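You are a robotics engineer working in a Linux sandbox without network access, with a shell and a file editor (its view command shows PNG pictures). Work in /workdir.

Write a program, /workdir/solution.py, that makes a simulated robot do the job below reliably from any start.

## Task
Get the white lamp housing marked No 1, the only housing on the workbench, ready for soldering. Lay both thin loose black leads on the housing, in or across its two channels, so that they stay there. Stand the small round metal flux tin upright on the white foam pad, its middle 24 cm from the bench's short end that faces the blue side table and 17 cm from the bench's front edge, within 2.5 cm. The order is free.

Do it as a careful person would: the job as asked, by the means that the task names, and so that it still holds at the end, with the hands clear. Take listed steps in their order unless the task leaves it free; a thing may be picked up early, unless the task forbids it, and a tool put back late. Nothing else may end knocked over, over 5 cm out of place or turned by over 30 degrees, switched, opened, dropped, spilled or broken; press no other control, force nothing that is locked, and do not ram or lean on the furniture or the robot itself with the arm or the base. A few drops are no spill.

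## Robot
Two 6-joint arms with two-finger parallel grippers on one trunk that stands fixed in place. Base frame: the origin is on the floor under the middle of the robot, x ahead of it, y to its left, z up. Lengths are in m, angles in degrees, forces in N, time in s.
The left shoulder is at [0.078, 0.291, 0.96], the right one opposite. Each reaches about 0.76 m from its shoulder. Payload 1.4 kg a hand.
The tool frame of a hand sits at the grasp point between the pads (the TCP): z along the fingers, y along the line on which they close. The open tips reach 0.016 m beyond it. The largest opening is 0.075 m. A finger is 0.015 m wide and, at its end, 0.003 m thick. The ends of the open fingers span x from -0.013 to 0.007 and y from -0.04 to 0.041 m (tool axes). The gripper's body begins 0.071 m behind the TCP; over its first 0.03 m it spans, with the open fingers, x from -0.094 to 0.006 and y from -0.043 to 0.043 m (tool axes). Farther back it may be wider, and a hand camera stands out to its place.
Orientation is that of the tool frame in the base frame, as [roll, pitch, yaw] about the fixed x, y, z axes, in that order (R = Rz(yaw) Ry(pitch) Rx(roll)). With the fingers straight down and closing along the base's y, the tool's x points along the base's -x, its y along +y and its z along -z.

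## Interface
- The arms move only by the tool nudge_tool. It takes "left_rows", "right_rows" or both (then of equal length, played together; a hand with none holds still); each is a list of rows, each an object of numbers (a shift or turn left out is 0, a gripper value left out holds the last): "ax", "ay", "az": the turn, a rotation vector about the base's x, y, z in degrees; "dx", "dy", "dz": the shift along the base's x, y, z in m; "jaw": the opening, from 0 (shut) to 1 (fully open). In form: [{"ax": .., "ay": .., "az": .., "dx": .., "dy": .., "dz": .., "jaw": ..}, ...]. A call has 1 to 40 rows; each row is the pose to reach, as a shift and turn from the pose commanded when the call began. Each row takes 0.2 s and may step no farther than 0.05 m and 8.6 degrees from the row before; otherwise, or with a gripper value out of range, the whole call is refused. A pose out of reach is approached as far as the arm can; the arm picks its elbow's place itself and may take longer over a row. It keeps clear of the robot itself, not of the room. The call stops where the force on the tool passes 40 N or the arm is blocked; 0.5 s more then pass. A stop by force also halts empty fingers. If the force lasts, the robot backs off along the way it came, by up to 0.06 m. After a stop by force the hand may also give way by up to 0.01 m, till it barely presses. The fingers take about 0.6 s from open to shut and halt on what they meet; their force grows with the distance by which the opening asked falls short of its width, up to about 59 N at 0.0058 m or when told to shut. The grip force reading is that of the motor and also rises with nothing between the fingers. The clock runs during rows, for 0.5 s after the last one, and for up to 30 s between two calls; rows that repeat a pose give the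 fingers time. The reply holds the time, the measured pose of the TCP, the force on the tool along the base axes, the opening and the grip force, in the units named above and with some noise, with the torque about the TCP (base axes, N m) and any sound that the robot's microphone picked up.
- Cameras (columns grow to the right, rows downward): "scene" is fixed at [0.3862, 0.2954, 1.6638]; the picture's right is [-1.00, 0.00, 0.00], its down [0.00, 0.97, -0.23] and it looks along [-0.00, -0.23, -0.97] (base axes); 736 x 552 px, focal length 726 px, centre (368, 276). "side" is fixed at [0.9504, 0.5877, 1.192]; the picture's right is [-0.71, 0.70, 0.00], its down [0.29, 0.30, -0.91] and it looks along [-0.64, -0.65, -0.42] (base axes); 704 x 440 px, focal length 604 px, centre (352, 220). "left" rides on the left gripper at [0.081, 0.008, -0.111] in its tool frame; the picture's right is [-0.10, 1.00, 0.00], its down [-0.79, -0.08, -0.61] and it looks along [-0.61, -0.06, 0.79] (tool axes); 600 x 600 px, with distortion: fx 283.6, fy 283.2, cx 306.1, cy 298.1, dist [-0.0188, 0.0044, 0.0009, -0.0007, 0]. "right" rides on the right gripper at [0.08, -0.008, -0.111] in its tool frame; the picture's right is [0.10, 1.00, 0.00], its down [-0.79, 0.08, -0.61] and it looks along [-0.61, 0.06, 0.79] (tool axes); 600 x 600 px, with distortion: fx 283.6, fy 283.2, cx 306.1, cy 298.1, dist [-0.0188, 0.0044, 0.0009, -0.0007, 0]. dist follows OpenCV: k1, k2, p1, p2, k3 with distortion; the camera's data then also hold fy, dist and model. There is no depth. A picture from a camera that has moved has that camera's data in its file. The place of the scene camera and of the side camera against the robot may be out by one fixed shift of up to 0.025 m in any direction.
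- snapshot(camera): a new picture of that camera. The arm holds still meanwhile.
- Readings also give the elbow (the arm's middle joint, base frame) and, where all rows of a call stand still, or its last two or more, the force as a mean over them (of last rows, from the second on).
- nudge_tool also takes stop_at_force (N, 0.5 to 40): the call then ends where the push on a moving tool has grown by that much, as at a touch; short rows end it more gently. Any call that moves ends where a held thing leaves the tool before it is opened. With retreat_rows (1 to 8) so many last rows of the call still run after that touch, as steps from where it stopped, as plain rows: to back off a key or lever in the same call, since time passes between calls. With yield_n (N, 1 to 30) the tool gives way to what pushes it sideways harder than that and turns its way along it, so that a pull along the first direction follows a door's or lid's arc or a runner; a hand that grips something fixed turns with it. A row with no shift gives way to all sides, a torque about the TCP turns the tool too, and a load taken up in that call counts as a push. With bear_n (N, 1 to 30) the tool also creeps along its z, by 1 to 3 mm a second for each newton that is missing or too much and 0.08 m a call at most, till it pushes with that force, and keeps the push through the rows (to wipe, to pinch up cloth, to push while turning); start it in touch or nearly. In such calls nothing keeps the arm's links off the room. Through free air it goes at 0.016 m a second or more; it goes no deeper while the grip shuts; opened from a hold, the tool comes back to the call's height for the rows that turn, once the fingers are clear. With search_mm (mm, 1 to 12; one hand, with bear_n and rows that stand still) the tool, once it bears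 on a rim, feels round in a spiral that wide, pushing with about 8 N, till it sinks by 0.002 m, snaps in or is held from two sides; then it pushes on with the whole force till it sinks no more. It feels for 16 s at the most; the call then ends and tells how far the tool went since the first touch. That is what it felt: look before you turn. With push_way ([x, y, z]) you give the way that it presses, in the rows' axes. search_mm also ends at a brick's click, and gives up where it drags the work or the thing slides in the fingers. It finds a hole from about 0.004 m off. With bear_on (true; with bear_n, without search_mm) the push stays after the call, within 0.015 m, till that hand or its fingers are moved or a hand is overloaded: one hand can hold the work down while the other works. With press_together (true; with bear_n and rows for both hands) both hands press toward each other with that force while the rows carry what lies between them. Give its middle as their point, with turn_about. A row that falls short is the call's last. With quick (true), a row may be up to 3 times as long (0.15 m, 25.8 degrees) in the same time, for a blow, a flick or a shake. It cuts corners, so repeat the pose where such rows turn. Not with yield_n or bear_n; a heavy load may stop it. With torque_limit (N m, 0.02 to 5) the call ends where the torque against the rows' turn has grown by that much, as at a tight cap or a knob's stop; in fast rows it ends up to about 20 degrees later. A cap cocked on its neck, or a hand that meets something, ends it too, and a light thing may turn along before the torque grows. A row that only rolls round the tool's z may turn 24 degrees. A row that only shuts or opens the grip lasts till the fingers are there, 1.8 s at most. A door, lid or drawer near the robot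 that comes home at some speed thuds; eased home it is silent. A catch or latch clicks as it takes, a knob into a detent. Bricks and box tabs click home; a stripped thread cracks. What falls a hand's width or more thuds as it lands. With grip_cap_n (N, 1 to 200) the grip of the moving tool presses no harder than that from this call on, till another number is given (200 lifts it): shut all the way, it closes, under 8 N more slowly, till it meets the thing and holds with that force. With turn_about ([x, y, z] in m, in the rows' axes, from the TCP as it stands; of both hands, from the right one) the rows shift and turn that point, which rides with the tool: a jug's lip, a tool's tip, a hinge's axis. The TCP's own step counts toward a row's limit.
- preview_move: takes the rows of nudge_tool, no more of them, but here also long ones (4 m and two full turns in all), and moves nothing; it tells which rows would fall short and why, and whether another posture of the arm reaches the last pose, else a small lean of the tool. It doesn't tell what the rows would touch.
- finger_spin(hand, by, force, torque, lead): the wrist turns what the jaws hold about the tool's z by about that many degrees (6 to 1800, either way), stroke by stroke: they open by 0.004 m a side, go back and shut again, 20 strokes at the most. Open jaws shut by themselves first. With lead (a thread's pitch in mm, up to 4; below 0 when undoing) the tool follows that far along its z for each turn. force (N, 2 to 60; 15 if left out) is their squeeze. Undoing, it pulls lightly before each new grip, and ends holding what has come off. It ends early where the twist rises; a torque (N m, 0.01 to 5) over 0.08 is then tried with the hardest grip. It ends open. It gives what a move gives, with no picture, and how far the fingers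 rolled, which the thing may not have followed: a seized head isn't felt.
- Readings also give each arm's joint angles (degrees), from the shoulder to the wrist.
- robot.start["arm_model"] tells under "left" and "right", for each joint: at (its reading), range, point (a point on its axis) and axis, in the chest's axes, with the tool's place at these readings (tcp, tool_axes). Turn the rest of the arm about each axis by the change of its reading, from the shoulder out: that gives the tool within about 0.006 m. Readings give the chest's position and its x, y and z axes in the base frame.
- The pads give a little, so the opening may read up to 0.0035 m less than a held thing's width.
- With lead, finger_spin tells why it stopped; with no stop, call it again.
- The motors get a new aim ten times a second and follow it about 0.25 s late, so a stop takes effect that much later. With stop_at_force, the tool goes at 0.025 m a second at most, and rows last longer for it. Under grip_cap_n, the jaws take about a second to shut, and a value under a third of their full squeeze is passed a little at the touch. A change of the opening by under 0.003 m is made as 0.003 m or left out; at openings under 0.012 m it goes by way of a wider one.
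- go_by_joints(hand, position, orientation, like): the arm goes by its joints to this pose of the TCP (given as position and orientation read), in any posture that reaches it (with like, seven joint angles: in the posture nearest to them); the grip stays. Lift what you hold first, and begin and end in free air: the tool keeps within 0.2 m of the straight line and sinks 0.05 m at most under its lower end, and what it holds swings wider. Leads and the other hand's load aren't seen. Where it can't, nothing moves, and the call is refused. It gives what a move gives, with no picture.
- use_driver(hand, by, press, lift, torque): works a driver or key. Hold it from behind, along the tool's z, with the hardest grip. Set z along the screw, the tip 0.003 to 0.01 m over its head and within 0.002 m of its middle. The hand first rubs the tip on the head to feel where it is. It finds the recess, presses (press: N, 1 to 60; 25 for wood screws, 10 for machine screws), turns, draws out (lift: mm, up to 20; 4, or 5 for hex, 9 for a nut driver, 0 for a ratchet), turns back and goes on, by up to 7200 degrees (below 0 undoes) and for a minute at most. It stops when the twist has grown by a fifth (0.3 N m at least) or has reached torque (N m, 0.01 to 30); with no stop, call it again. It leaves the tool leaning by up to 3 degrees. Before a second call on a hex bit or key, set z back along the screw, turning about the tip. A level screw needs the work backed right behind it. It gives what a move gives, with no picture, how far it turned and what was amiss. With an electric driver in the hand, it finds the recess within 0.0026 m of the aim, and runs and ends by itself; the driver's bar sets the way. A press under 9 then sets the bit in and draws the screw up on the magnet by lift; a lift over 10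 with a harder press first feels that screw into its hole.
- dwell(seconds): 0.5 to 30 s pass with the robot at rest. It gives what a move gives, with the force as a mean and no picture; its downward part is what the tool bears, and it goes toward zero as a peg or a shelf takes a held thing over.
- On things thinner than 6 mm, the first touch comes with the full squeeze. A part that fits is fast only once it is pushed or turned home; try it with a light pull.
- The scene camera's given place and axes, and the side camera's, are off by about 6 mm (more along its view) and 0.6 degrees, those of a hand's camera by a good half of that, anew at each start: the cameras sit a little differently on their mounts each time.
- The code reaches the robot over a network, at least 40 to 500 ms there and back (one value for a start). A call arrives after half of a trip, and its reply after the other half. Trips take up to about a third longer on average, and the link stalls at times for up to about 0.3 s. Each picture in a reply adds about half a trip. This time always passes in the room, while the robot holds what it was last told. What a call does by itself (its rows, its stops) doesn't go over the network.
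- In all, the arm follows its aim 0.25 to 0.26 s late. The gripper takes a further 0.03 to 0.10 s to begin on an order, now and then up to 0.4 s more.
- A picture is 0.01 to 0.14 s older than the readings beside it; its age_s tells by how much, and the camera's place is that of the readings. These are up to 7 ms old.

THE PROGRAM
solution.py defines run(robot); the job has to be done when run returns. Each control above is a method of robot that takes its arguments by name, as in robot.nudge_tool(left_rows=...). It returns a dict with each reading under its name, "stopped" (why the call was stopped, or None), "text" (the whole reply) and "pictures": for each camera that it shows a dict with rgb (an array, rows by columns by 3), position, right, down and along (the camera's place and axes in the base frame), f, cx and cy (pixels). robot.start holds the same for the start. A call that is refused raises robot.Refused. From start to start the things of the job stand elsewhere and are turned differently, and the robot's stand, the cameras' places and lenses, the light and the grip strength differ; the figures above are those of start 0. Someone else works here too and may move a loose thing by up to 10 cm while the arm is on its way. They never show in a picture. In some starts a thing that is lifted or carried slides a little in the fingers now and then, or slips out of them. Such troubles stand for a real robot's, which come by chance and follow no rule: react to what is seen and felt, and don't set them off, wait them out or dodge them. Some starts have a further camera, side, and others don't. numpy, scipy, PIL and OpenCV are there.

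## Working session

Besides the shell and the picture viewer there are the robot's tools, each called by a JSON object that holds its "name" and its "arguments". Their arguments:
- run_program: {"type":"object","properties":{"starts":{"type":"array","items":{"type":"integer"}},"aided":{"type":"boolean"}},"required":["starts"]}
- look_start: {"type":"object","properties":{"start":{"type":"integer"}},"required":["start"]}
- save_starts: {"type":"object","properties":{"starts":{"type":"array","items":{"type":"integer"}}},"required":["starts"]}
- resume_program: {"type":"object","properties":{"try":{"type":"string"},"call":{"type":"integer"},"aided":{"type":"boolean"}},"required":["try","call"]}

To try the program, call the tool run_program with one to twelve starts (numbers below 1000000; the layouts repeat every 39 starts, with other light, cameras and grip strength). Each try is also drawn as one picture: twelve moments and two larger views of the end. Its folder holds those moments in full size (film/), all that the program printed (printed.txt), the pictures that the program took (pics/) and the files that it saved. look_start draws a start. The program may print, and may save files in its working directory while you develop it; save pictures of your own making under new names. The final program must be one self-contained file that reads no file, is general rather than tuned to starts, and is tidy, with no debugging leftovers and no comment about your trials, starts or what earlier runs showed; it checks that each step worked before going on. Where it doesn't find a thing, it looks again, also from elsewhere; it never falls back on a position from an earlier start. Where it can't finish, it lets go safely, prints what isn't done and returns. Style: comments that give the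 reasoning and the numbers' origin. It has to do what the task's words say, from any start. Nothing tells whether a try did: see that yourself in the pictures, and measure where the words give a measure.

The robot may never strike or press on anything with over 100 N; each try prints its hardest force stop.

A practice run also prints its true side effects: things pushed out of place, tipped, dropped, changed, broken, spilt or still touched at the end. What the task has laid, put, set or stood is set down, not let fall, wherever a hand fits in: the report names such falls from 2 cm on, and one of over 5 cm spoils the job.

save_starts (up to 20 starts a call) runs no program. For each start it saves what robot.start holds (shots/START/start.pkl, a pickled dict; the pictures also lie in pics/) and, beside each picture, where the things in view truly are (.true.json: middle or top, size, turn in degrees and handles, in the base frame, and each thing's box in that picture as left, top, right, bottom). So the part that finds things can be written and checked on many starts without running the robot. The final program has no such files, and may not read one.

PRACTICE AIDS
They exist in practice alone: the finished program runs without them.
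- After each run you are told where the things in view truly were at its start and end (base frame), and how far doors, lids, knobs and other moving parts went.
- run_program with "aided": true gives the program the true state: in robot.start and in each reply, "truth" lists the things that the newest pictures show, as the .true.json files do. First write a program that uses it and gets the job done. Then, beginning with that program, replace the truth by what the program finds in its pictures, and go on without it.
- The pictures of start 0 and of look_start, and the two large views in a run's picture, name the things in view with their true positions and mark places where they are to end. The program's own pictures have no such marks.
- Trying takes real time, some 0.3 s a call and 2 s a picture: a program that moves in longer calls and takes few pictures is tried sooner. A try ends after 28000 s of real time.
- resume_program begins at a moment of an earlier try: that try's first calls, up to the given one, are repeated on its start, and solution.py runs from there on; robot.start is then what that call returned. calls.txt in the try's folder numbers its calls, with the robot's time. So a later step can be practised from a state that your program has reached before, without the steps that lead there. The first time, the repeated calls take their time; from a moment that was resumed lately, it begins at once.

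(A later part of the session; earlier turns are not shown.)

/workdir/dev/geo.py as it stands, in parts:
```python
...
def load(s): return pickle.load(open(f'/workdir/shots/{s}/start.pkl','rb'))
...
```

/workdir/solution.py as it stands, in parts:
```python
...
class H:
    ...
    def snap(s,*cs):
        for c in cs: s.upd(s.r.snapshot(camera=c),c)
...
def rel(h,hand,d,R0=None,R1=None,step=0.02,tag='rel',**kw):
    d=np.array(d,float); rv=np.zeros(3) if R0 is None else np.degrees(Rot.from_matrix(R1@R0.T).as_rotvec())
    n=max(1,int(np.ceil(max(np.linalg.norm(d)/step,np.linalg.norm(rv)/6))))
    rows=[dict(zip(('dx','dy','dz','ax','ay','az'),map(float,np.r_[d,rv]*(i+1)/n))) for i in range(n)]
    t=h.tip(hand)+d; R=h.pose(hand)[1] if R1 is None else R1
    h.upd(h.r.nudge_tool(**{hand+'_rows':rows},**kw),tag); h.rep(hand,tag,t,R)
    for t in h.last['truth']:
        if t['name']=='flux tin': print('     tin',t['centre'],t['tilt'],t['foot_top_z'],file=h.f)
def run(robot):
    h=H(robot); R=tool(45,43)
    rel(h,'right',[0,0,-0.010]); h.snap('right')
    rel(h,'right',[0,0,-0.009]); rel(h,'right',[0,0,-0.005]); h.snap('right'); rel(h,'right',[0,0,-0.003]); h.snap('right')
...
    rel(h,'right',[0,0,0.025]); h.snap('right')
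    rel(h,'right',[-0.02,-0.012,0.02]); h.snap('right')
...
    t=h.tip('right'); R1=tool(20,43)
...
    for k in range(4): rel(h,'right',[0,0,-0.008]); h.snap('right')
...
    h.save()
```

View /workdir/view/a.png

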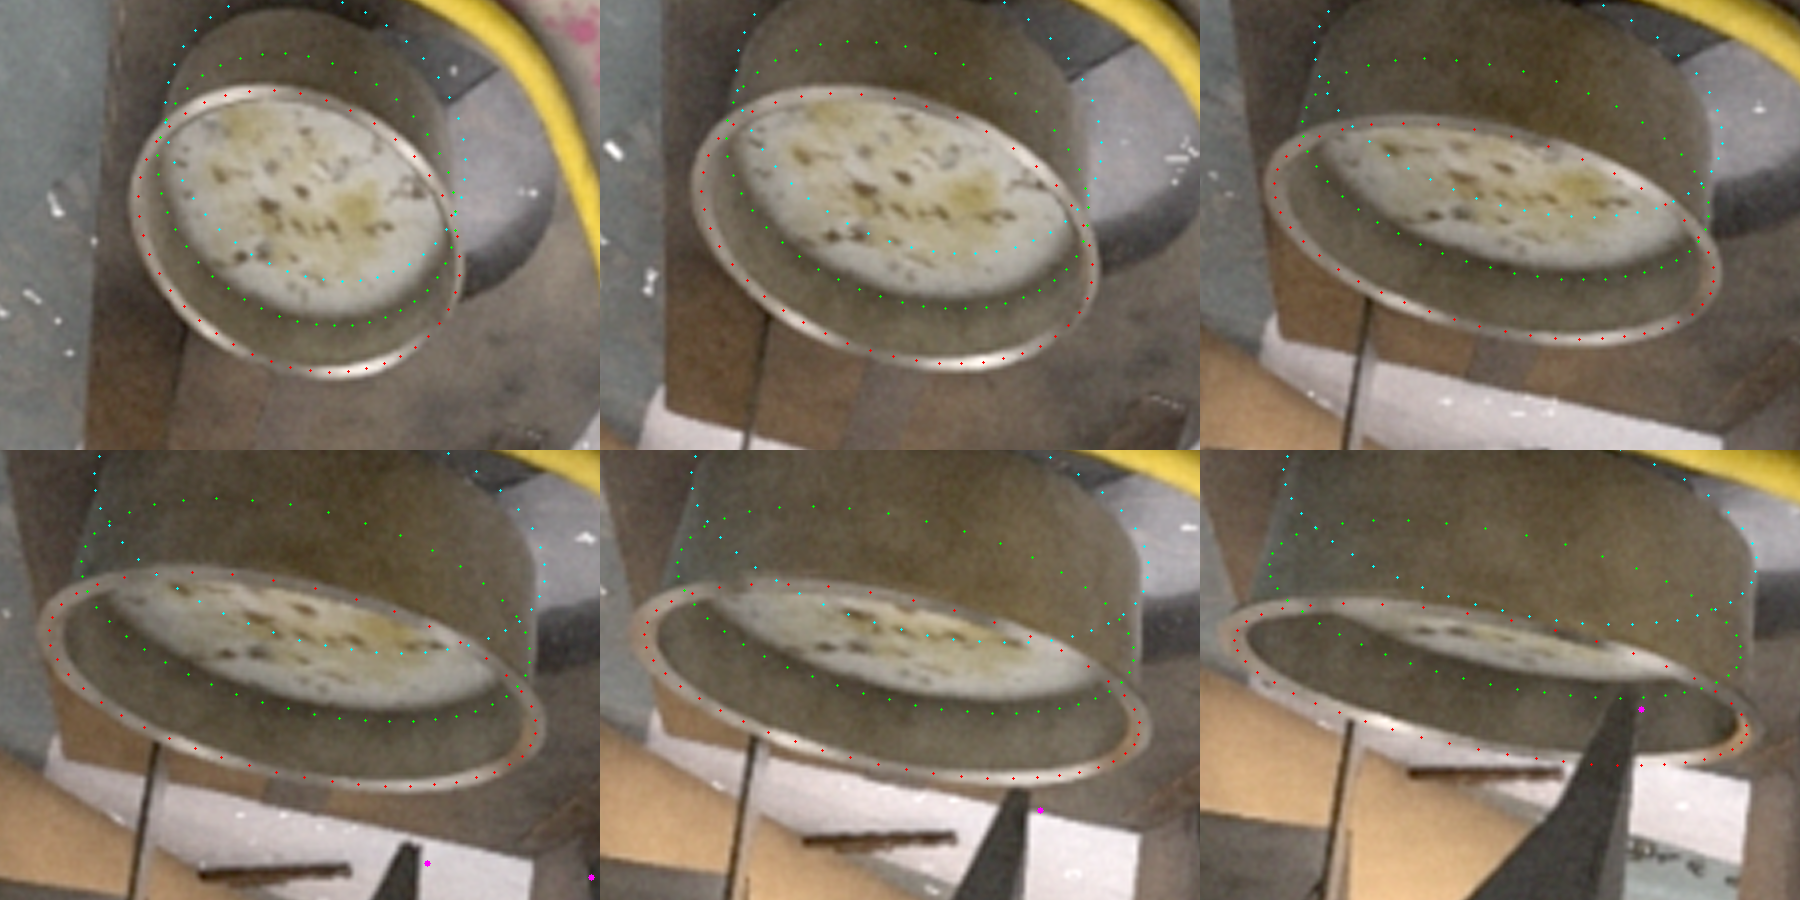

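```bash
cd /workdir; python3 - <<'E'
s=open('solution.py').read()
s=s.replace("rel(h,'right',[0,0,-0.005]); h.snap('right'); rel(h,'right',[0,0,-0.003]); h.snap('right')","rel(h,'right',[0,0,-0.008]); rel(h,'right',[0,0,-0.006]); h.snap('right')")
s=s.replace("rel(h,'right',[0,0,0.025])","rel(h,'right',[0,0,0.032])").replace("[-0.02,-0.012,0.02]","[-0.015,-0.01,0.02]")
open('solution.py','w').write(s)
E
```

```text
(no output)
```

{"name": "resume_program", "arguments": {"try": "005_start0", "call": 77, "aided": true}}

```text
start 0: the program ran to its end; ended at 79 s after 30 calls; force stops 0; side effects: none; picture: runs/008_start0/film.png
truly, at the start (base frame, m): connector lead middle [0.565, 0.125, 0.767], turned 47.0 degrees; lamp housing middle [0.444, -0.05, 0.786], turned -88.0 degrees; connector lead middle [0.558, 0.222, 0.764], turned -4.0 degrees; flux tin middle [0.582, -0.109, 0.783], turned -70.0 degrees; white foam pad top [0.56, 0.21, 0.762], turned -90.0 degrees; led strip middle [0.443, -0.23, 0.761], turned -90.0 degrees; led strip middle [0.492, -0.196, 0.761], turned 87.0 degrees; led strip middle [0.478, -0.222, 0.762], turned -91.0 degrees; led strip middle [0.487, -0.217, 0.766], turned -90.0 degrees; led strip middle [0.452, -0.26, 0.763], turned 94.0 degrees; led strip middle [0.461, -0.261, 0.764], turned -88.0 degrees; led strip middle [0.478, -0.248, 0.766], turned -90.0 degrees; led strip middle [0.503, -0.221, 0.763], turned 89.0 degrees; led strip middle [0.516, -0.219, 0.761], turned -90.0 degrees; led strip middle [0.526, -0.216, 0.763], turned -92.0 degrees; led strip middle [0.518, -0.231, 0.765], turned 106.0 degrees
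truly, at the end (base frame, m): connector lead middle [0.453, -0.062, 0.812], turned 19.0 degrees; lamp housing middle [0.444, -0.05, 0.786], turned -88.0 degrees; connector lead middle [0.454, -0.029, 0.812], turned -13.0 degrees; flux tin middle [0.549, 0.106, 0.773], turned -83.0 degrees; white foam pad top [0.56, 0.21, 0.762], turned -90.0 degrees; soldering iron cord middle [0.604, 0.172, 0.652]; soldering iron stand middle [0.618, -0.078, 0.821], turned -57.0 degrees; drill bit middle [0.759, 0.026, 0.764], turned -9.0 degrees; broken drill bit middle [0.773, 0.031, 0.764], turned -7.0 degrees; steel bench block middle [0.752, 0.301, 0.773], turned -90.0 degrees; soldering iron middle [0.626, -0.15, 0.861], turned 52.0 degrees; led strip middle [0.492, -0.196, 0.761], turned 87.0 degrees; led strip middle [0.526, -0.216, 0.763], turned -92.0 degrees; solder piece middle [0.726, -0.154, 0.761], turned -90.0 degrees; led strip middle [0.487, -0.217, 0.766], turned -90.0 degrees; led strip middle [0.516, -0.219, 0.761], turned -90.0 degrees
truly, parts that move: housing carton front flap turns from 0 (shut) to 130 (open) degrees: -0 at the start, -0 to -0 on the way, -0 at the end
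```

```bash
cd /workdir; ls; ls dev runs; cat solution.py; cat dev/geo.py dev/kin.py
```

```text
dev
pics
runs
shots
solution.py
start0
view
dev:
ba.pkl
ba.py
cal.pkl
dense.py
exphead.py
exphead2.py
geo.py
grip.py
kin.py
mont.py
orth.py
search.py
sfm.py
show.py
stand.py
stand2.py
stand3.py
summ.py
tinfit0.py
tracks.pkl
zoom.py

runs:
003_start0
004_start0
004_start2
005_start0
006_start0
007_start0
008_start0
import numpy as np, pickle
from scipy.spatial.transform import Rotation as Rot
np.set_printoptions(precision=4,suppress=True,linewidth=160)
def rotm(a,deg): return Rot.from_rotvec(np.array(a,float)*np.radians(deg)).as_matrix()
DOWN=np.diag([-1.,1,-1])
def tool(yaw,lean=0,side=0): return rotm([0,0,1],yaw)@rotm([1,0,0],side)@rotm([0,1,0],-lean)@DOWN
TIP=np.array([0.006,0,0.016])
class H:
    def __init__(s,robot):
        s.r=robot; s.last=robot.start; s.log=[]; s.f=open('log.txt','w')
    def pose(s,h): return np.array(s.last[h+'_position']),Rot.from_euler('xyz',s.last[h+'_orientation'],degrees=True).as_matrix()
    def tip(s,h): p,R=s.pose(h); return p+R@TIP
    def upd(s,r,tag=''):
        s.last={**s.last,**r}; s.log.append((tag,s.last if r['pictures'] else r)); return r
    def go(s,h,tip,R=None,jaw=None,step=0.03,tag='',**kw):
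        p0,R0=s.pose(h); R=R0 if R is None else R; p=np.array(tip,float)-R@TIP
        d=p-p0; rv=np.degrees(Rot.from_matrix(R@R0.T).as_rotvec())
        n=max(1,int(np.ceil(max(np.linalg.norm(d)/step,np.linalg.norm(rv)/8))))
        rows=[dict(zip(('dx','dy','dz','ax','ay','az'),map(float,np.r_[d,rv]*(i+1)/n))) for i in range(n)]
        if jaw is not None:
            for r in rows: r['jaw']=jaw
        r=s.upd(s.r.nudge_tool(**{h+'_rows':rows},**kw),tag); s.rep(h,tag,tip,R); return r
    def rep(s,h,tag,tip,R):
        r=s.last
        print(tag,h,'t',r['time_s'],'tip',s.tip(h),'err',((s.tip(h)-tip)*1000).round(1),'rot',np.degrees(Rot.from_matrix(s.pose(h)[1]@R.T).as_rotvec()).round(1),'F',r[h+'_force'],'open',r[h+'_opening'],r[h+'_grasp_force'],'stop',r['stopped'],file=s.f,flush=True)
    def jaw(s,h,j,n=1,tag='jaw',**kw):
        t=s.tip(h);R=s.pose(h)[1]; s.upd(s.r.nudge_tool(**{h+'_rows':[{'jaw':j}]*n},**kw),tag); s.rep(h,tag,t,R)
    def snap(s,*cs):
        for c in cs: s.upd(s.r.snapshot(camera=c),c)
    def save(s): pickle.dump(s.log,open('log.pkl','wb'))
def rel(h,hand,d,R0=None,R1=None,step=0.02,tag='rel',**kw):
    d=np.array(d,float); rv=np.zeros(3) if R0 is None else np.degrees(Rot.from_matrix(R1@R0.T).as_rotvec())
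    n=max(1,int(np.ceil(max(np.linalg.norm(d)/step,np.linalg.norm(rv)/6))))
    rows=[dict(zip(('dx','dy','dz','ax','ay','az'),map(float,np.r_[d,rv]*(i+1)/n))) for i in range(n)]
    t=h.tip(hand)+d; R=h.pose(hand)[1] if R1 is None else R1
    h.upd(h.r.nudge_tool(**{hand+'_rows':rows},**kw),tag); h.rep(hand,tag,t,R)
    for t in h.last['truth']:
        if t['name']=='flux tin': print('     tin',t['centre'],t['tilt'],t['foot_top_z'],file=h.f)
def run(robot):
    h=H(robot); R=tool(45,43)
    rel(h,'right',[0,0,-0.010]); h.snap('right')
    rel(h,'right',[0,0,-0.009]); rel(h,'right',[0,0,-0.008]); rel(h,'right',[0,0,-0.006]); h.snap('right')
    h.jaw('right',0); h.snap('right')
    rel(h,'right',[0,0,0.032]); h.snap('right')
    rel(h,'right',[-0.015,-0.01,0.02]); h.snap('right')
    rel(h,'right',[0,0,0.03]); h.snap('right')
    t=h.tip('right'); R1=tool(20,43)
    rel(h,'right',[0.53-t[0],0.13-t[1],0],R,R1,step=0.03); h.snap('right')
    t=h.tip('right'); rel(h,'right',[0,0,0.80-t[2]]); h.snap('right')
    for k in range(4): rel(h,'right',[0,0,-0.008]); h.snap('right')
    h.jaw('right',0.25); h.snap('right')
    rel(h,'right',[0,0,0.08]); h.snap('right')
    h.save()
import numpy as np, cv2, pickle, json
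def load(s): return pickle.load(open(f'/workdir/shots/{s}/start.pkl','rb'))
def truth(s,cams=('scene','side','left','right')):
    T={}
    for c in cams:
        try: L=json.load(open(f'/workdir/shots/{s}/pics/000_{c}.true.json'))['things']
        except FileNotFoundError: continue
        for t in L: T[(t['name'],tuple(t.get('centre',t.get('top',[]))))]=t
    return list(T.values())
def project(p,P):
    P=np.asarray(P,float); d=P-np.asarray(p['position'])
    x=d@np.asarray(p['right']); y=d@np.asarray(p['down']); z=d@np.asarray(p['along'])
    z=np.where(z>1e-4,z,np.nan)
    x=x/z;y=y/z
    if 'dist' in p:
        k1,k2,p1,p2,k3=p['dist']; r2=x*x+y*y; k=1+k1*r2+k2*r2*r2+k3*r2**3
        x,y=x*k+2*p1*x*y+p2*(r2+2*x*x), y*k+p1*(r2+2*y*y)+2*p2*x*y
    return np.stack([p['cx']+p['f']*x,p['cy']+p.get('fy',p['f'])*y],-1)
def ortho(p,z,x0,x1,y0,y1,res):
    # picture: up = +x, left = +y
    xs=np.arange(x1,x0,-res); ys=np.arange(y1,y0,-res)
    X,Y=np.meshgrid(xs,ys,indexing='ij')
    uv=np.nan_to_num(project(p,np.stack([X,Y,np.full_like(X,z)],-1)),nan=-10).astype(np.float32)
    return cv2.remap(p['rgb'],uv[...,0],uv[...,1],cv2.INTER_CUBIC)
import numpy as np
from scipy.spatial.transform import Rotation as Rot
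def rotm(a,deg):
    t=np.radians(deg); K=np.array([[0,-a[2],a[1]],[a[2],0,-a[0]],[-a[1],a[0],0]])
    return np.eye(3)+np.sin(t)*K+(1-np.cos(t))*K@K
class Arm:
    def __init__(s,m,chest):
        s.idx=[i for i in range(7) if m['range'][i][1]>m['range'][i][0]]
        s.at=np.array(m['at'])[s.idx]; s.rng=np.array(m['range'])[s.idx]
        s.pt=np.array(m['point'])[s.idx]+chest; s.ax=np.array(m['axis'])[s.idx]; s.ax/=np.linalg.norm(s.ax,axis=1)[:,None]
        s.tcp=np.array(m['tcp'])+chest; s.R=np.array(m['tool_axes']).T
    def fk(s,q,full=False):
        R=np.eye(3);t=np.zeros(3);P=[];A=[]
        for i in range(6):
            P.append(R@s.pt[i]+t);A.append(R@s.ax[i])
            Ri=rotm(s.ax[i],q[i]-s.at[i]); t=t+R@(s.pt[i]-Ri@s.pt[i]); R=R@Ri
        if full: return R@s.tcp+t,R@s.R,np.array(P),np.array(A)
        return R@s.tcp+t,R@s.R
    def ik(s,p,R,q0=None,margin=0):
        q=(s.at if q0 is None else q0).copy()
        for it in range(60):
            pp,RR,P,A=s.fk(q,True)
            e=np.r_[p-pp,0.2*Rot.from_matrix(R@RR.T).as_rotvec()]
            if np.linalg.norm(e)<2e-4: return q,True
            J=np.r_[np.cross(A,pp-P).T,0.2*A.T]
            dq=np.degrees(J.T@np.linalg.solve(J@J.T+1e-4*np.eye(6),e)); dq*=min(1,25/np.abs(dq).max())
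            q=np.clip(q+dq,s.rng[:,0]+margin,s.rng[:,1]-margin)
        return q,False
DOWN=np.diag([-1.,1,-1])
def tool(yaw,lean=0,side=0):
    return rotm([0,0,1],yaw)@rotm([1,0,0],side)@rotm([0,1,0],-lean)@DOWN
if __name__=='__main__':
    import pickle
    d=pickle.load(open('/workdir/shots/0/start.pkl','rb'))
    L=Arm(d['arm_model']['left'],np.array(d['chest position'])); Rr=Arm(d['arm_model']['right'],np.array(d['chest position']))
    np.set_printoptions(precision=3,suppress=True)
    print(L.fk(np.array([0,0,90,90,90,0.]),True))
    print(L.fk(np.array([0,90,0,0,90,0.]),True))
    for z in (0.77,0.82,0.9):
      for yaw in (0,45,90):
        out=[]
        for lean in (0,10,20,30,40,50,60,70):
            r=0.35;q=None
            while True:
                Rt=rotm([0,1,0],-lean)@tool(yaw)
                q2,ok=L.ik(np.array([0.06+r,0.3,z]),Rt,q,3)
                if not ok: break
                q=q2;r+=0.005
            out.append(round(r-0.005,3))
        print(z,yaw,out)
```

```bash
cd /workdir; ls runs/008_start0 runs/008_start0/pics; cat runs/008_start0/log.txt | cut -c1-260 | head -100; cat dev/tinfit0.py; cat dev/search.py
```

```text
runs/008_start0:
calls.txt
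film
film.png
log.pkl
log.txt
pics
printed.txt
solution.py

runs/008_start0/pics:
091_right.json
091_right.png
095_right.json
095_right.png
098_right.json
098_right.png
100_right.json
100_right.png
102_right.json
102_right.png
104_right.json
104_right.png
107_right.json
107_right.png
109_right.json
109_right.png
111_right.json
111_right.png
113_right.json
113_right.png
115_right.json
115_right.png
118_right.json
118_right.png
120_right.json
120_right.png
122_right.json
122_right.png
rel right t 61.1 tip [ 0.5611 -0.0862  0.7984] err [1.7 1.3 1.5] rot [ 0.  -0.1  0. ] F [-3.1, -2.4, 1.7] open 0.0213 0.0 stop None
     tin [0.582, -0.109, 0.783] 0 [0.772, 0.795]
rel right t 62.1 tip [ 0.5636 -0.0854  0.7905] err [2.5 0.8 1. ] rot [ 0.1 -0.3 -0. ] F [-0.7, -1.1, 1.2] open 0.0213 0.0 stop None
     tin [0.582, -0.109, 0.783] 0 [0.772, 0.795]
rel right t 62.9 tip [ 0.565  -0.0849  0.7842] err [1.4 0.5 1.7] rot [ 0.  -0.1  0. ] F [-0.9, -1.4, 2.4] open 0.0213 0.0 stop None
     tin [0.582, -0.109, 0.783] 0 [0.772, 0.795]
rel right t 63.7 tip [ 0.5656 -0.0846  0.7781] err [ 0.6  0.3 -0.1] rot [ 0.1 -0.1 -0. ] F [-1.7, -0.8, 1.8] open 0.0213 0.0 stop None
     tin [0.582, -0.109, 0.783] 0 [0.772, 0.795]
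jaw right t 64.8 tip [ 0.5677 -0.084   0.7794] err [2.  0.6 1.4] rot [ 0.3 -0.4 -0.3] F [-0.8, -0.9, 1.7] open 0.0034 59.6 stop None
rel right t 66.0 tip [ 0.5564 -0.0881  0.7885] err [-11.3  -4.1 -23. ] rot [-0.9  2.6 -0. ] F [0.6, -0.2, -4.2] open 0.0034 58.8 stop None
     tin [0.576, -0.11, 0.789] 6 [0.772, 0.805]
rel right t 67.2 tip [ 0.5471 -0.0945  0.8166] err [5.7 3.6 8.1] rot [ 0.4 -1.1 -0.2] F [5.4, 2.1, -3.5] open 0.0034 58.8 stop None
     tin [0.566, -0.114, 0.817] 6 [0.801, 0.833]
rel right t 68.3 tip [ 0.5433 -0.0968  0.8403] err [-3.8 -2.3 -6.3] rot [-0.4  1.  -0.1] F [-0.3, 0.3, -3.0] open 0.0031 58.8 stop None
     tin [0.562, -0.116, 0.84] 7 [0.824, 0.857]
rel right t 70.6 tip [0.5356 0.1282 0.8575] err [ 5.6 -1.8 17.3] rot [ 0.  -0.1  0.2] F [-9.4, -10.7, -0.6] open 0.0031 58.8 stop None
     tin [0.545, 0.103, 0.855] 7 [0.839, 0.871]
rel right t 72.0 tip [0.5381 0.1308 0.8024] err [2.4 2.6 2.4] rot [ 0.1 -0.1  0.1] F [5.3, 4.5, 0.2] open 0.0031 58.3 stop None
     tin [0.547, 0.105, 0.8] 7 [0.783, 0.816]
rel right t 73.0 tip [0.5357 0.1302 0.793 ] err [-2.3 -0.6 -1.4] rot [-0.2  0.1  0.1] F [-7.3, -6.9, 1.7] open 0.0031 58.4 stop None
     tin [0.546, 0.103, 0.791] 7 [0.774, 0.807]
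rel right t 73.9 tip [0.5368 0.1297 0.7867] err [ 1.1 -0.6  1.7] rot [ 0.1 -0.1 -0.1] F [-5.6, -4.9, 1.1] open 0.0031 58.7 stop None
     tin [0.546, 0.104, 0.784] 7 [0.768, 0.801]
rel right t 74.9 tip [0.5374 0.1302 0.7799] err [0.5 0.5 1.2] rot [ 0.1 -0.2 -0. ] F [1.9, 1.5, 1.2] open 0.0031 59.1 stop None
     tin [0.547, 0.104, 0.777] 7 [0.761, 0.794]
rel right t 75.8 tip [0.5396 0.1319 0.7792] err [2.2 1.7 7.3] rot [ 0.4 -0.6 -0.2] F [-4.3, -4.2, 2.8] open 0.0031 59.6 stop None
     tin [0.549, 0.105, 0.777] 7 [0.761, 0.793]
jaw right t 77.0 tip [0.5403 0.1324 0.7784] err [ 0.8  0.5 -0.9] rot [ 0.2 -0.2  0. ] F [-0.9, -1.8, 2.4] open 0.0192 0.1 stop None
rel right t 78.5 tip [0.5356 0.1279 0.8305] err [ -4.7  -4.4 -27.8] rot [-1.5  1.5  0.1] F [1.6, 1.0, -2.4] open 0.0192 0.0 stop None
     tin [0.549, 0.106, 0.773] 0 [0.762, 0.785]
import sys; sys.path.insert(0,'dev')
from geo import *; from mont import mont
from PIL import Image
from scipy.optimize import minimize
from scipy.ndimage import map_coordinates
from scipy.spatial.transform import Rotation as Rot
np.set_printoptions(precision=4,suppress=True,linewidth=170)
th=np.linspace(0,2*np.pi,90,endpoint=False); E=np.c_[np.cos(th),np.sin(th),0*th]
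def ring(x,r,z): return x[:3]+(E*r+[0,0,z])@Rot.from_rotvec([x[3],x[4],0]).as_matrix().T
def fit(p,c):
    g=np.log(cv2.GaussianBlur(p['rgb'].mean(2),(0,0),0.7)+10)
    def sc(x,w):
        uv=project(p,ring(x,0.0315,0)); t=np.roll(uv,-1,0)-np.roll(uv,1,0); n=t[:,::-1]*[1,-1]/np.linalg.norm(t,axis=1)[:,None]
        I=lambda d: map_coordinates(g,(uv+n*d).T[::-1],order=1)
        r=np.minimum(I(0)-I(w),0.4)+np.minimum(I(0)-I(-w),0.4); return -np.maximum(r,0).mean()
    rng=np.random.default_rng(0); S=np.r_[c,0,0]+rng.normal(size=(3000,5))*[.005,.005,.005,.04,.04]
    v=[sc(x,3) for x in S]; u=np.array([.001,.001,.001,.02,.02])
    b=min((minimize(lambda y:sc(y*u,3),S[i]/u,method='Nelder-Mead',options=dict(initial_simplex=S[i]/u+np.r_[np.zeros((1,5)),np.eye(5)])) for i in np.argsort(v)[:8]),key=lambda r:r.fun)
    return b.x*u,b.fun
ims=[]
L=[r for t,r in pickle.load(open('runs/005_start0/log.pkl','rb')) if 'right' in r['pictures']]+[r for t,r in pickle.load(open('runs/007_start0/log.pkl','rb')) if 'right' in r['pictures']][:3]
for r in L:
    p=r['pictures']['right']; x,f=fit(p,np.array([0.582,-0.109,0.794])); print((x[:3]-[0.582,-0.109,0.794])*1000,np.degrees(x[3:]),round(f,2))
    u,v=project(p,x[:3]); k=4; M=np.array([[k,0,300-k*u],[0,k,250-k*v]]); im=cv2.warpAffine(p['rgb'],M,(600,450),flags=cv2.INTER_CUBIC); im=(255*(im/255.)**0.7).astype(np.uint8)
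    for rr,z,col in ((0.0315,0,(255,0,0)),(0.0295,-0.010,(0,255,0)),(0.030,-0.022,(0,255,255))):
        for a in project(p,ring(x,rr,z))[::2]: cv2.circle(im,tuple(np.round(M@[*a,1]).astype(int)),1,col,-1)
    P=np.array(r['right_position']);R=Rot.from_euler('xyz',r['right_orientation'],degrees=True).as_matrix()
    for s in (-1,1):
        a=project(p,P+R@[0.006,s*r['right_opening']/2,0.016]); cv2.circle(im,tuple(np.round(M@[*a,1]).astype(int)),3,(255,0,255),-1)
    ims.append(Image.fromarray(im))
mont([ims[i] for i in (0,1,2,3,4,6)],3,'view/a.png')
import sys; sys.path.insert(0,'dev')
from geo import *; from kin import *
from scipy.spatial import cKDTree
np.set_printoptions(precision=3,suppress=True,linewidth=170)
cp=np.array([0.081,0.008,-0.111]); r_,d_,a_=np.array([[-0.0981,0.9952,0],[-0.7873,-0.0776,-0.6117],[-0.6088,-0.06,0.7911]])
if __name__=='__main__':
  for n,(u,v) in dict(tipL=(237,268),tipR=(390,257),outL=(113,405),outR=(547,410),inL=(243,398),inR=(402,395),midL=(205,310),midR=(440,307)).items():
    r=(u-306.1)/283.6*r_+(v-298.1)/283.2*d_+a_; print(n,cp+r*(0.006-cp[0])/r[0])
def box(lo,hi,st=0.004):
    g=[np.linspace(a,b,max(2,int(np.ceil((b-a)/st))+1)) for a,b in zip(lo,hi)]; P=np.stack(np.meshgrid(*g,indexing='ij'),-1).reshape(-1,3)
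    return P[((P==lo)|(P==hi)).any(1)]
def gripper(op):
    P=[]
    for z in np.arange(0.016,-0.0601,-0.003):
        xb=np.interp(-z,[-0.016,0.03,0.047],[-0.008,-0.06,-0.098]); th=np.interp(-z,[-0.016,0.0,0.02,0.047],[0.003,0.009,0.019,0.034])
        for x in np.linspace(xb,0.006,max(3,int((0.006-xb)/0.004))):
            for y in np.linspace(0,th,max(2,int(th/0.005)+1)): P+=[(x,op/2+y,z),(x,-op/2-y,z)]
    P=[np.array(P),box([-0.098,-0.045,-0.085],[0.006,0.045,-0.058]),box([-0.098,-0.03,-0.19],[-0.014,0.03,-0.085],0.006),box([-0.014,-0.012,-0.116],[0.07,0.012,-0.106]),box([0.067,-0.02,-0.126],[0.096,0.02,-0.096])]
    return np.vstack(P)
def line(pts,r):
    pts=np.array(pts,float); o=[]
    for a,b in zip(pts,pts[1:]): o.append(np.linspace(a,b,int(np.linalg.norm(b-a)/0.003)+2))
    o=np.vstack(o); return np.c_[o,np.full(len(o),r)]
def tri3(a,b,c):
    a,b,c=map(np.array,(a,b,c)); return np.vstack([line([a+(c-a)*t,b+(c-b)*t],0.001) for t in np.linspace(0,1,20)])
a=np.radians(33); U=np.array([np.cos(a),np.sin(a),0]); V=np.array([-np.sin(a),np.cos(a),0]); O=np.array([0.582,-0.109,0])
def W(P): P=np.array(P,float); P[:,:3]=O+P[:,:1]*U+P[:,1:2]*V+P[:,2:3]*[0,0,1]; return P
OB=dict(bail=W(line([(0.088,-0.015,0.83),(0.034,-0.015,0.83),(0.025,0.019,0.83),(0.023,0.052,0.83),(0.087,0.072,0.815)],0.004)),
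 cheeks=W(np.vstack([tri3((0.048,0.073,0.772),(0.122,0.073,0.772),(0.1,0.075,0.848)),tri3((0.045,-0.018,0.772),(0.122,-0.018,0.772),(0.09,-0.018,0.86))])),
 holder=W(line([(0.068,-0.043,0.862),(0.135,-0.027,0.82)],0.024)),
 iron=W(line([(0.05,-0.045,0.86),(0.028,-0.051,0.863),(-0.06,-0.082,0.876),(-0.088,-0.089,0.879)],0.013)),
 cable=np.vstack([W(line([(-0.088,-0.089,0.875),(-0.06,-0.09,0.80),(-0.05,-0.087,0.77)],0.004)),line([(0.59,-0.21,0.77),(0.563,-0.16,0.776),(0.545,-0.125,0.778),(0.537,-0.105,0.778),(0.539,-0.08,0.778),(0.548,-0.05,0.778),(0.57,-0.005,0.775),(0.6,0.055,0.768)],0.0035)]),
 housing=np.c_[box([0.394,-0.121,0.76],[0.497,0.021,0.812]),np.zeros(len(box([0.394,-0.121,0.76],[0.497,0.021,0.812])))])
TR={k:cKDTree(v[:,:3]) for k,v in OB.items()}
def clear(G):
    o={}
    for k,t in TR.items():
        d,i=t.query(G,distance_upper_bound=0.06); ok=np.isfinite(d); o[k]=(d[ok]-OB[k][i[ok],3]).min() if ok.any() else 0.06
    return o
if __name__=='__main__':
    tin=np.array([0.582,-0.109,0.795]); res=[]
    for mode,op,off in (('outer',0.075,0),('rimL',0.016,0.0315),('rimR',0.016,-0.0315)):
        G0=gripper(op); tips=G0[G0[:,2]>0.0159]
        print(mode,'rows yaw, cols lean 0..60')
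        for yaw in range(-180,180,15):
            row=[]
            for lean in range(-10,61,10):
                R=tool(yaw,lean); tipc=tin+R[:,1]*off-[0,0,0.012 if mode=='outer' else 0.005]
                p=tipc-R@[-0.001,0,0.016 if mode!='outer' else 0.012]; c=clear(p+G0@R.T); k=min(c,key=c.get); row.append(f'{c[k]*1000:4.0f}{k[:2]}')
            print(f'{yaw:5d}',' '.join(row))
```

```bash
cd /workdir; python3 dev/show.py runs/008_start0 right 4 400 2>/dev/null || python3 dev/show.py 008_start0 right 4 400; cat dev/show.py dev/mont.py; python3 -c "
import json
for t in json.load(open('shots/0/pics/000_scene.true.json'))['things']: print(t)
import pickle
d=pickle.load(open('shots/0/start.pkl','rb')); print(d['arm_model']); print(d['text'][:1500]); print({k:v for k,v in d['pictures']['left'].items() if k!='rgb'})"
```

```text
import pickle,sys,glob
sys.path.insert(0,'/workdir/dev')
from mont import mont
from PIL import Image
# usage: show.py run cam(s) cols width [first last]
run,cams,cols,w=sys.argv[1],sys.argv[2].split(','),int(sys.argv[3]),int(sys.argv[4])
fs=[f for f in sorted(glob.glob(f'/workdir/runs/{run}/pics/*.png')) if f.split('_')[-1][:-4] in cams and '/000_' not in f]
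if len(sys.argv)>5: fs=fs[int(sys.argv[5]):int(sys.argv[6])]
mont([Image.open(f) for f in fs],cols,'/workdir/view/a.png',w=w,labels=[f.split('/')[-1] for f in fs])
import pickle, sys
from PIL import Image, ImageDraw
def mont(ims,cols,out,w=None,labels=None):
    if w: ims=[i.resize((w,int(i.height*w/i.width)),Image.LANCZOS) for i in ims]
    W=max(i.width for i in ims);H=max(i.height for i in ims)
    rows=(len(ims)+cols-1)//cols
    M=Image.new('RGB',(W*cols,H*rows))
    for k,i in enumerate(ims):
        M.paste(i,((k%cols)*W,(k//cols)*H))
        if labels: ImageDraw.Draw(M).text(((k%cols)*W+4,(k//cols)*H+4),str(labels[k]),fill=(255,255,0))
    M.save(out)
if __name__=='__main__':
    for b in range(0,40,9):
        ss=list(range(b,min(b+9,40)))
        mont([Image.fromarray(pickle.load(open(f'shots/{s}/start.pkl','rb'))['pictures']['scene']['rgb']) for s in ss],3,f'view/scene{b}.png',w=600,labels=ss)
{'name': 'connector lead', 'centre': [0.565, 0.125, 0.767], 'size': [0.125, 0.057, 0.016], 'yaw': 47.0, 'tilt': 0, 'foot_top_z': [0.761, 0.773], 'box': [169, 279, 268, 326]}
{'name': 'lamp housing', 'centre': [0.444, -0.05, 0.786], 'size': [0.154, 0.1, 0.049], 'yaw': -88.0, 'tilt': 2, 'foot_top_z': [0.759, 0.813], 'box': [276, 106, 356, 214]}
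{'name': 'connector lead', 'centre': [0.558, 0.222, 0.764], 'size': [0.148, 0.022, 0.006], 'yaw': -4.0, 'tilt': 0, 'foot_top_z': [0.762, 0.767], 'box': [163, 369, 280, 391]}
{'name': 'flux tin', 'centre': [0.582, -0.109, 0.783], 'size': [0.065, 0.065, 0.023], 'yaw': -70.0, 'tilt': 0, 'foot_top_z': [0.772, 0.795], 'box': [186, 98, 236, 148]}
{'name': 'white foam pad', 'top': [0.56, 0.21, 0.762], 'size': [0.3, 0.15], 'yaw': -90.0}
{'name': 'led strip', 'centre': [0.443, -0.23, 0.761], 'size': [0.112, 0.015, 0.002], 'yaw': -90.0, 'tilt': 0, 'foot_top_z': [0.76, 0.762], 'box': [316, 15, 328, 88]}
{'name': 'led strip', 'centre': [0.492, -0.196, 0.761], 'size': [0.112, 0.015, 0.002], 'yaw': 87.0, 'tilt': 0, 'foot_top_z': [0.76, 0.762], 'box': [276, 54, 289, 111]}
{'name': 'led strip', 'centre': [0.478, -0.222, 0.762], 'size': [0.112, 0.015, 0.002], 'yaw': -91.0, 'tilt': 9, 'foot_top_z': [0.76, 0.764], 'box': [294, 25, 304, 94]}
{'name': 'led strip', 'centre': [0.487, -0.217, 0.766], 'size': [0.112, 0.015, 0.002], 'yaw': -90.0, 'tilt': 9, 'foot_top_z': [0.763, 0.768], 'box': [283, 21, 294, 96]}
{'name': 'led strip', 'centre': [0.452, -0.26, 0.763], 'size': [0.112, 0.015, 0.002], 'yaw': 94.0, 'tilt': 9, 'foot_top_z': [0.76, 0.766], 'box': [312, 0, 323, 68]}
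{'name': 'led strip', 'centre': [0.461, -0.261, 0.764], 'size': [0.112, 0.015, 0.002], 'yaw': -88.0, 'tilt': 5, 'foot_top_z': [0.762, 0.766], 'box': [303, 0, 315, 67]}
{'name': 'led strip', 'centre': [0.478, -0.248, 0.766], 'size': [0.112, 0.015, 0.002], 'yaw': -90.0, 'tilt': 21, 'foot_top_z': [0.762, 0.77], 'box': [290, 0, 303, 75]}
{'name': 'led strip', 'centre': [0.503, -0.221, 0.763], 'size': [0.112, 0.015, 0.002], 'yaw': 89.0, 'tilt': 0, 'foot_top_z': [0.762, 0.764], 'box': [270, 19, 286, 93]}
{'name': 'led strip', 'centre': [0.516, -0.219, 0.761], 'size': [0.112, 0.015, 0.002], 'yaw': -90.0, 'tilt': 0, 'foot_top_z': [0.76, 0.762], 'box': [263, 21, 275, 96]}
{'name': 'led strip', 'centre': [0.526, -0.216, 0.763], 'size': [0.112, 0.015, 0.002], 'yaw': -92.0, 'tilt': 0, 'foot_top_z': [0.762, 0.764], 'box': [252, 23, 270, 97]}
{'name': 'led strip', 'centre': [0.518, -0.231, 0.765], 'size': [0.112, 0.015, 0.002], 'yaw': 106.0, 'tilt': 0, 'foot_top_z': [0.764, 0.766], 'box': [252, 12, 282, 86]}
{'left': {'at': [27.34, 9.29, 0.0, 89.34, 81.12, 90.03, 27.33], 'range': [[-148.0, 173.0], [-88.0, 118.0], [0.0, 0.0], [2.0, 175.0], [-88.0, 88.0], [2.0, 178.0], [-118.0, 118.0]], 'point': [[0.06, 0.3, -0.0409], [0.0778, 0.2908, 0.0], [0.0778, 0.2908, 0.0], [0.1156, 0.2712, 0.2605], [0.3388, 0.1558, 0.2831], [0.3742, 0.1376, 0.2093], [0.3392, 0.1557, 0.1738]], 'axis': [[0.0, 0.0, -1.0], [0.4593, 0.8883, 0.0], [0.0, 0.0, 0.0], [0.4593, 0.8883, 0.0], [0.4593, 0.8883, 0.0], [0.8883, -0.4593, 0.0044], [-0.0041, 0.0015, 1.0]], 'slides': [False, False, False, False, False, False, False], 'tcp': [0.2958, 0.1555, 0.0426], 'tool_axes': [[-1.0, 0.0003, -0.0041], [0.0003, 1.0, -0.0015], [0.0041, -0.0015, -1.0]]}, 'right': {'at': [44.1, 16.93, 0.0, 91.75, 71.12, 90.3, 43.92], 'range': [[-148.0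, 173.0], [-88.0, 118.0], [0.0, 0.0], [2.0, 175.0], [-88.0, 88.0], [2.0, 178.0], [-118.0, 118.0]], 'point': [[0.06, -0.3, -0.0409], [0.0743, -0.2861, 0.0], [0.0743, -0.2861, 0.0], [0.1296, -0.2326, 0.2526], [0.31, -0.0577, 0.2309], [0.3386, -0.03, 0.1571], [0.3104, -0.0576, 0.1216]], 'axis': [[0.0, 0.0, 1.0], [-0.6959, 0.7182, 0.0], [0.0, 0.0, 0.0], [-0.6959, 0.7182, 0.0], [-0.6959, 0.7182, 0.0], [-0.7181, -0.6959, -0.0034], [0.0061, -0.0014, -1.0]], 'slides': [False, False, False, False, False, False, False], 'tcp': [0.2672, -0.0579, -0.0096], 'tool_axes': [[-1.0, -0.0031, -0.0061], [-0.0031, 1.0, -0.0014], [0.0061, -0.0014, -1.0]]}}
time_s: 0.0
left_position: [0.2958, 0.1555, 1.0025]
left_orientation: [-179.9, 0.2, 180.0]
left_force: [0.2, -0.3, -0.4]
left_wrist_torque: [-0.01, -0.02, -0.02]
left_opening: 0.0749
left_grasp_force: 0.1
left_joint angles: [27.3, 9.3, 0.0, 89.3, 81.1, 90.0, 27.3]
left_elbow: [0.1162, 0.2709, 1.2209]
right_position: [0.2671, -0.0579, 0.9505]
right_orientation: [-179.9, 0.3, -179.8]
right_force: [-0.3, -0.6, -0.4]
right_wrist_torque: [-0.02, -0.04, -0.02]
right_opening: 0.0749
right_grasp_force: 0.0
right_joint angles: [44.1, 16.9, 0.0, 91.8, 71.1, 90.3, 43.9]
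right_elbow: [0.13, -0.2331, 1.2131]
chest position: [0.0001, 0.0, 0.96]
chest axes: [[1.0, 0.0, 0.0], [0.0, 1.0, 0.0], [0.0, 0.0, 1.0]]
{'position': array([0.2146, 0.1637, 1.1121]), 'right': array([ 9.810e-02,  9.952e-01, -6.000e-04]), 'down': array([ 0.7843, -0.0769,  0.6157]), 'along': array([ 0.6126, -0.0608, -0.7881]), 'f': 283.6, 'cx': 306.1, 'cy': 298.1, 'fy': 283.2, 'dist': array([-0.0188,  0.0044,  0.0009, -0.0007,  0.    ]), 'model': 'radial', 'age_s': 0.027}
```

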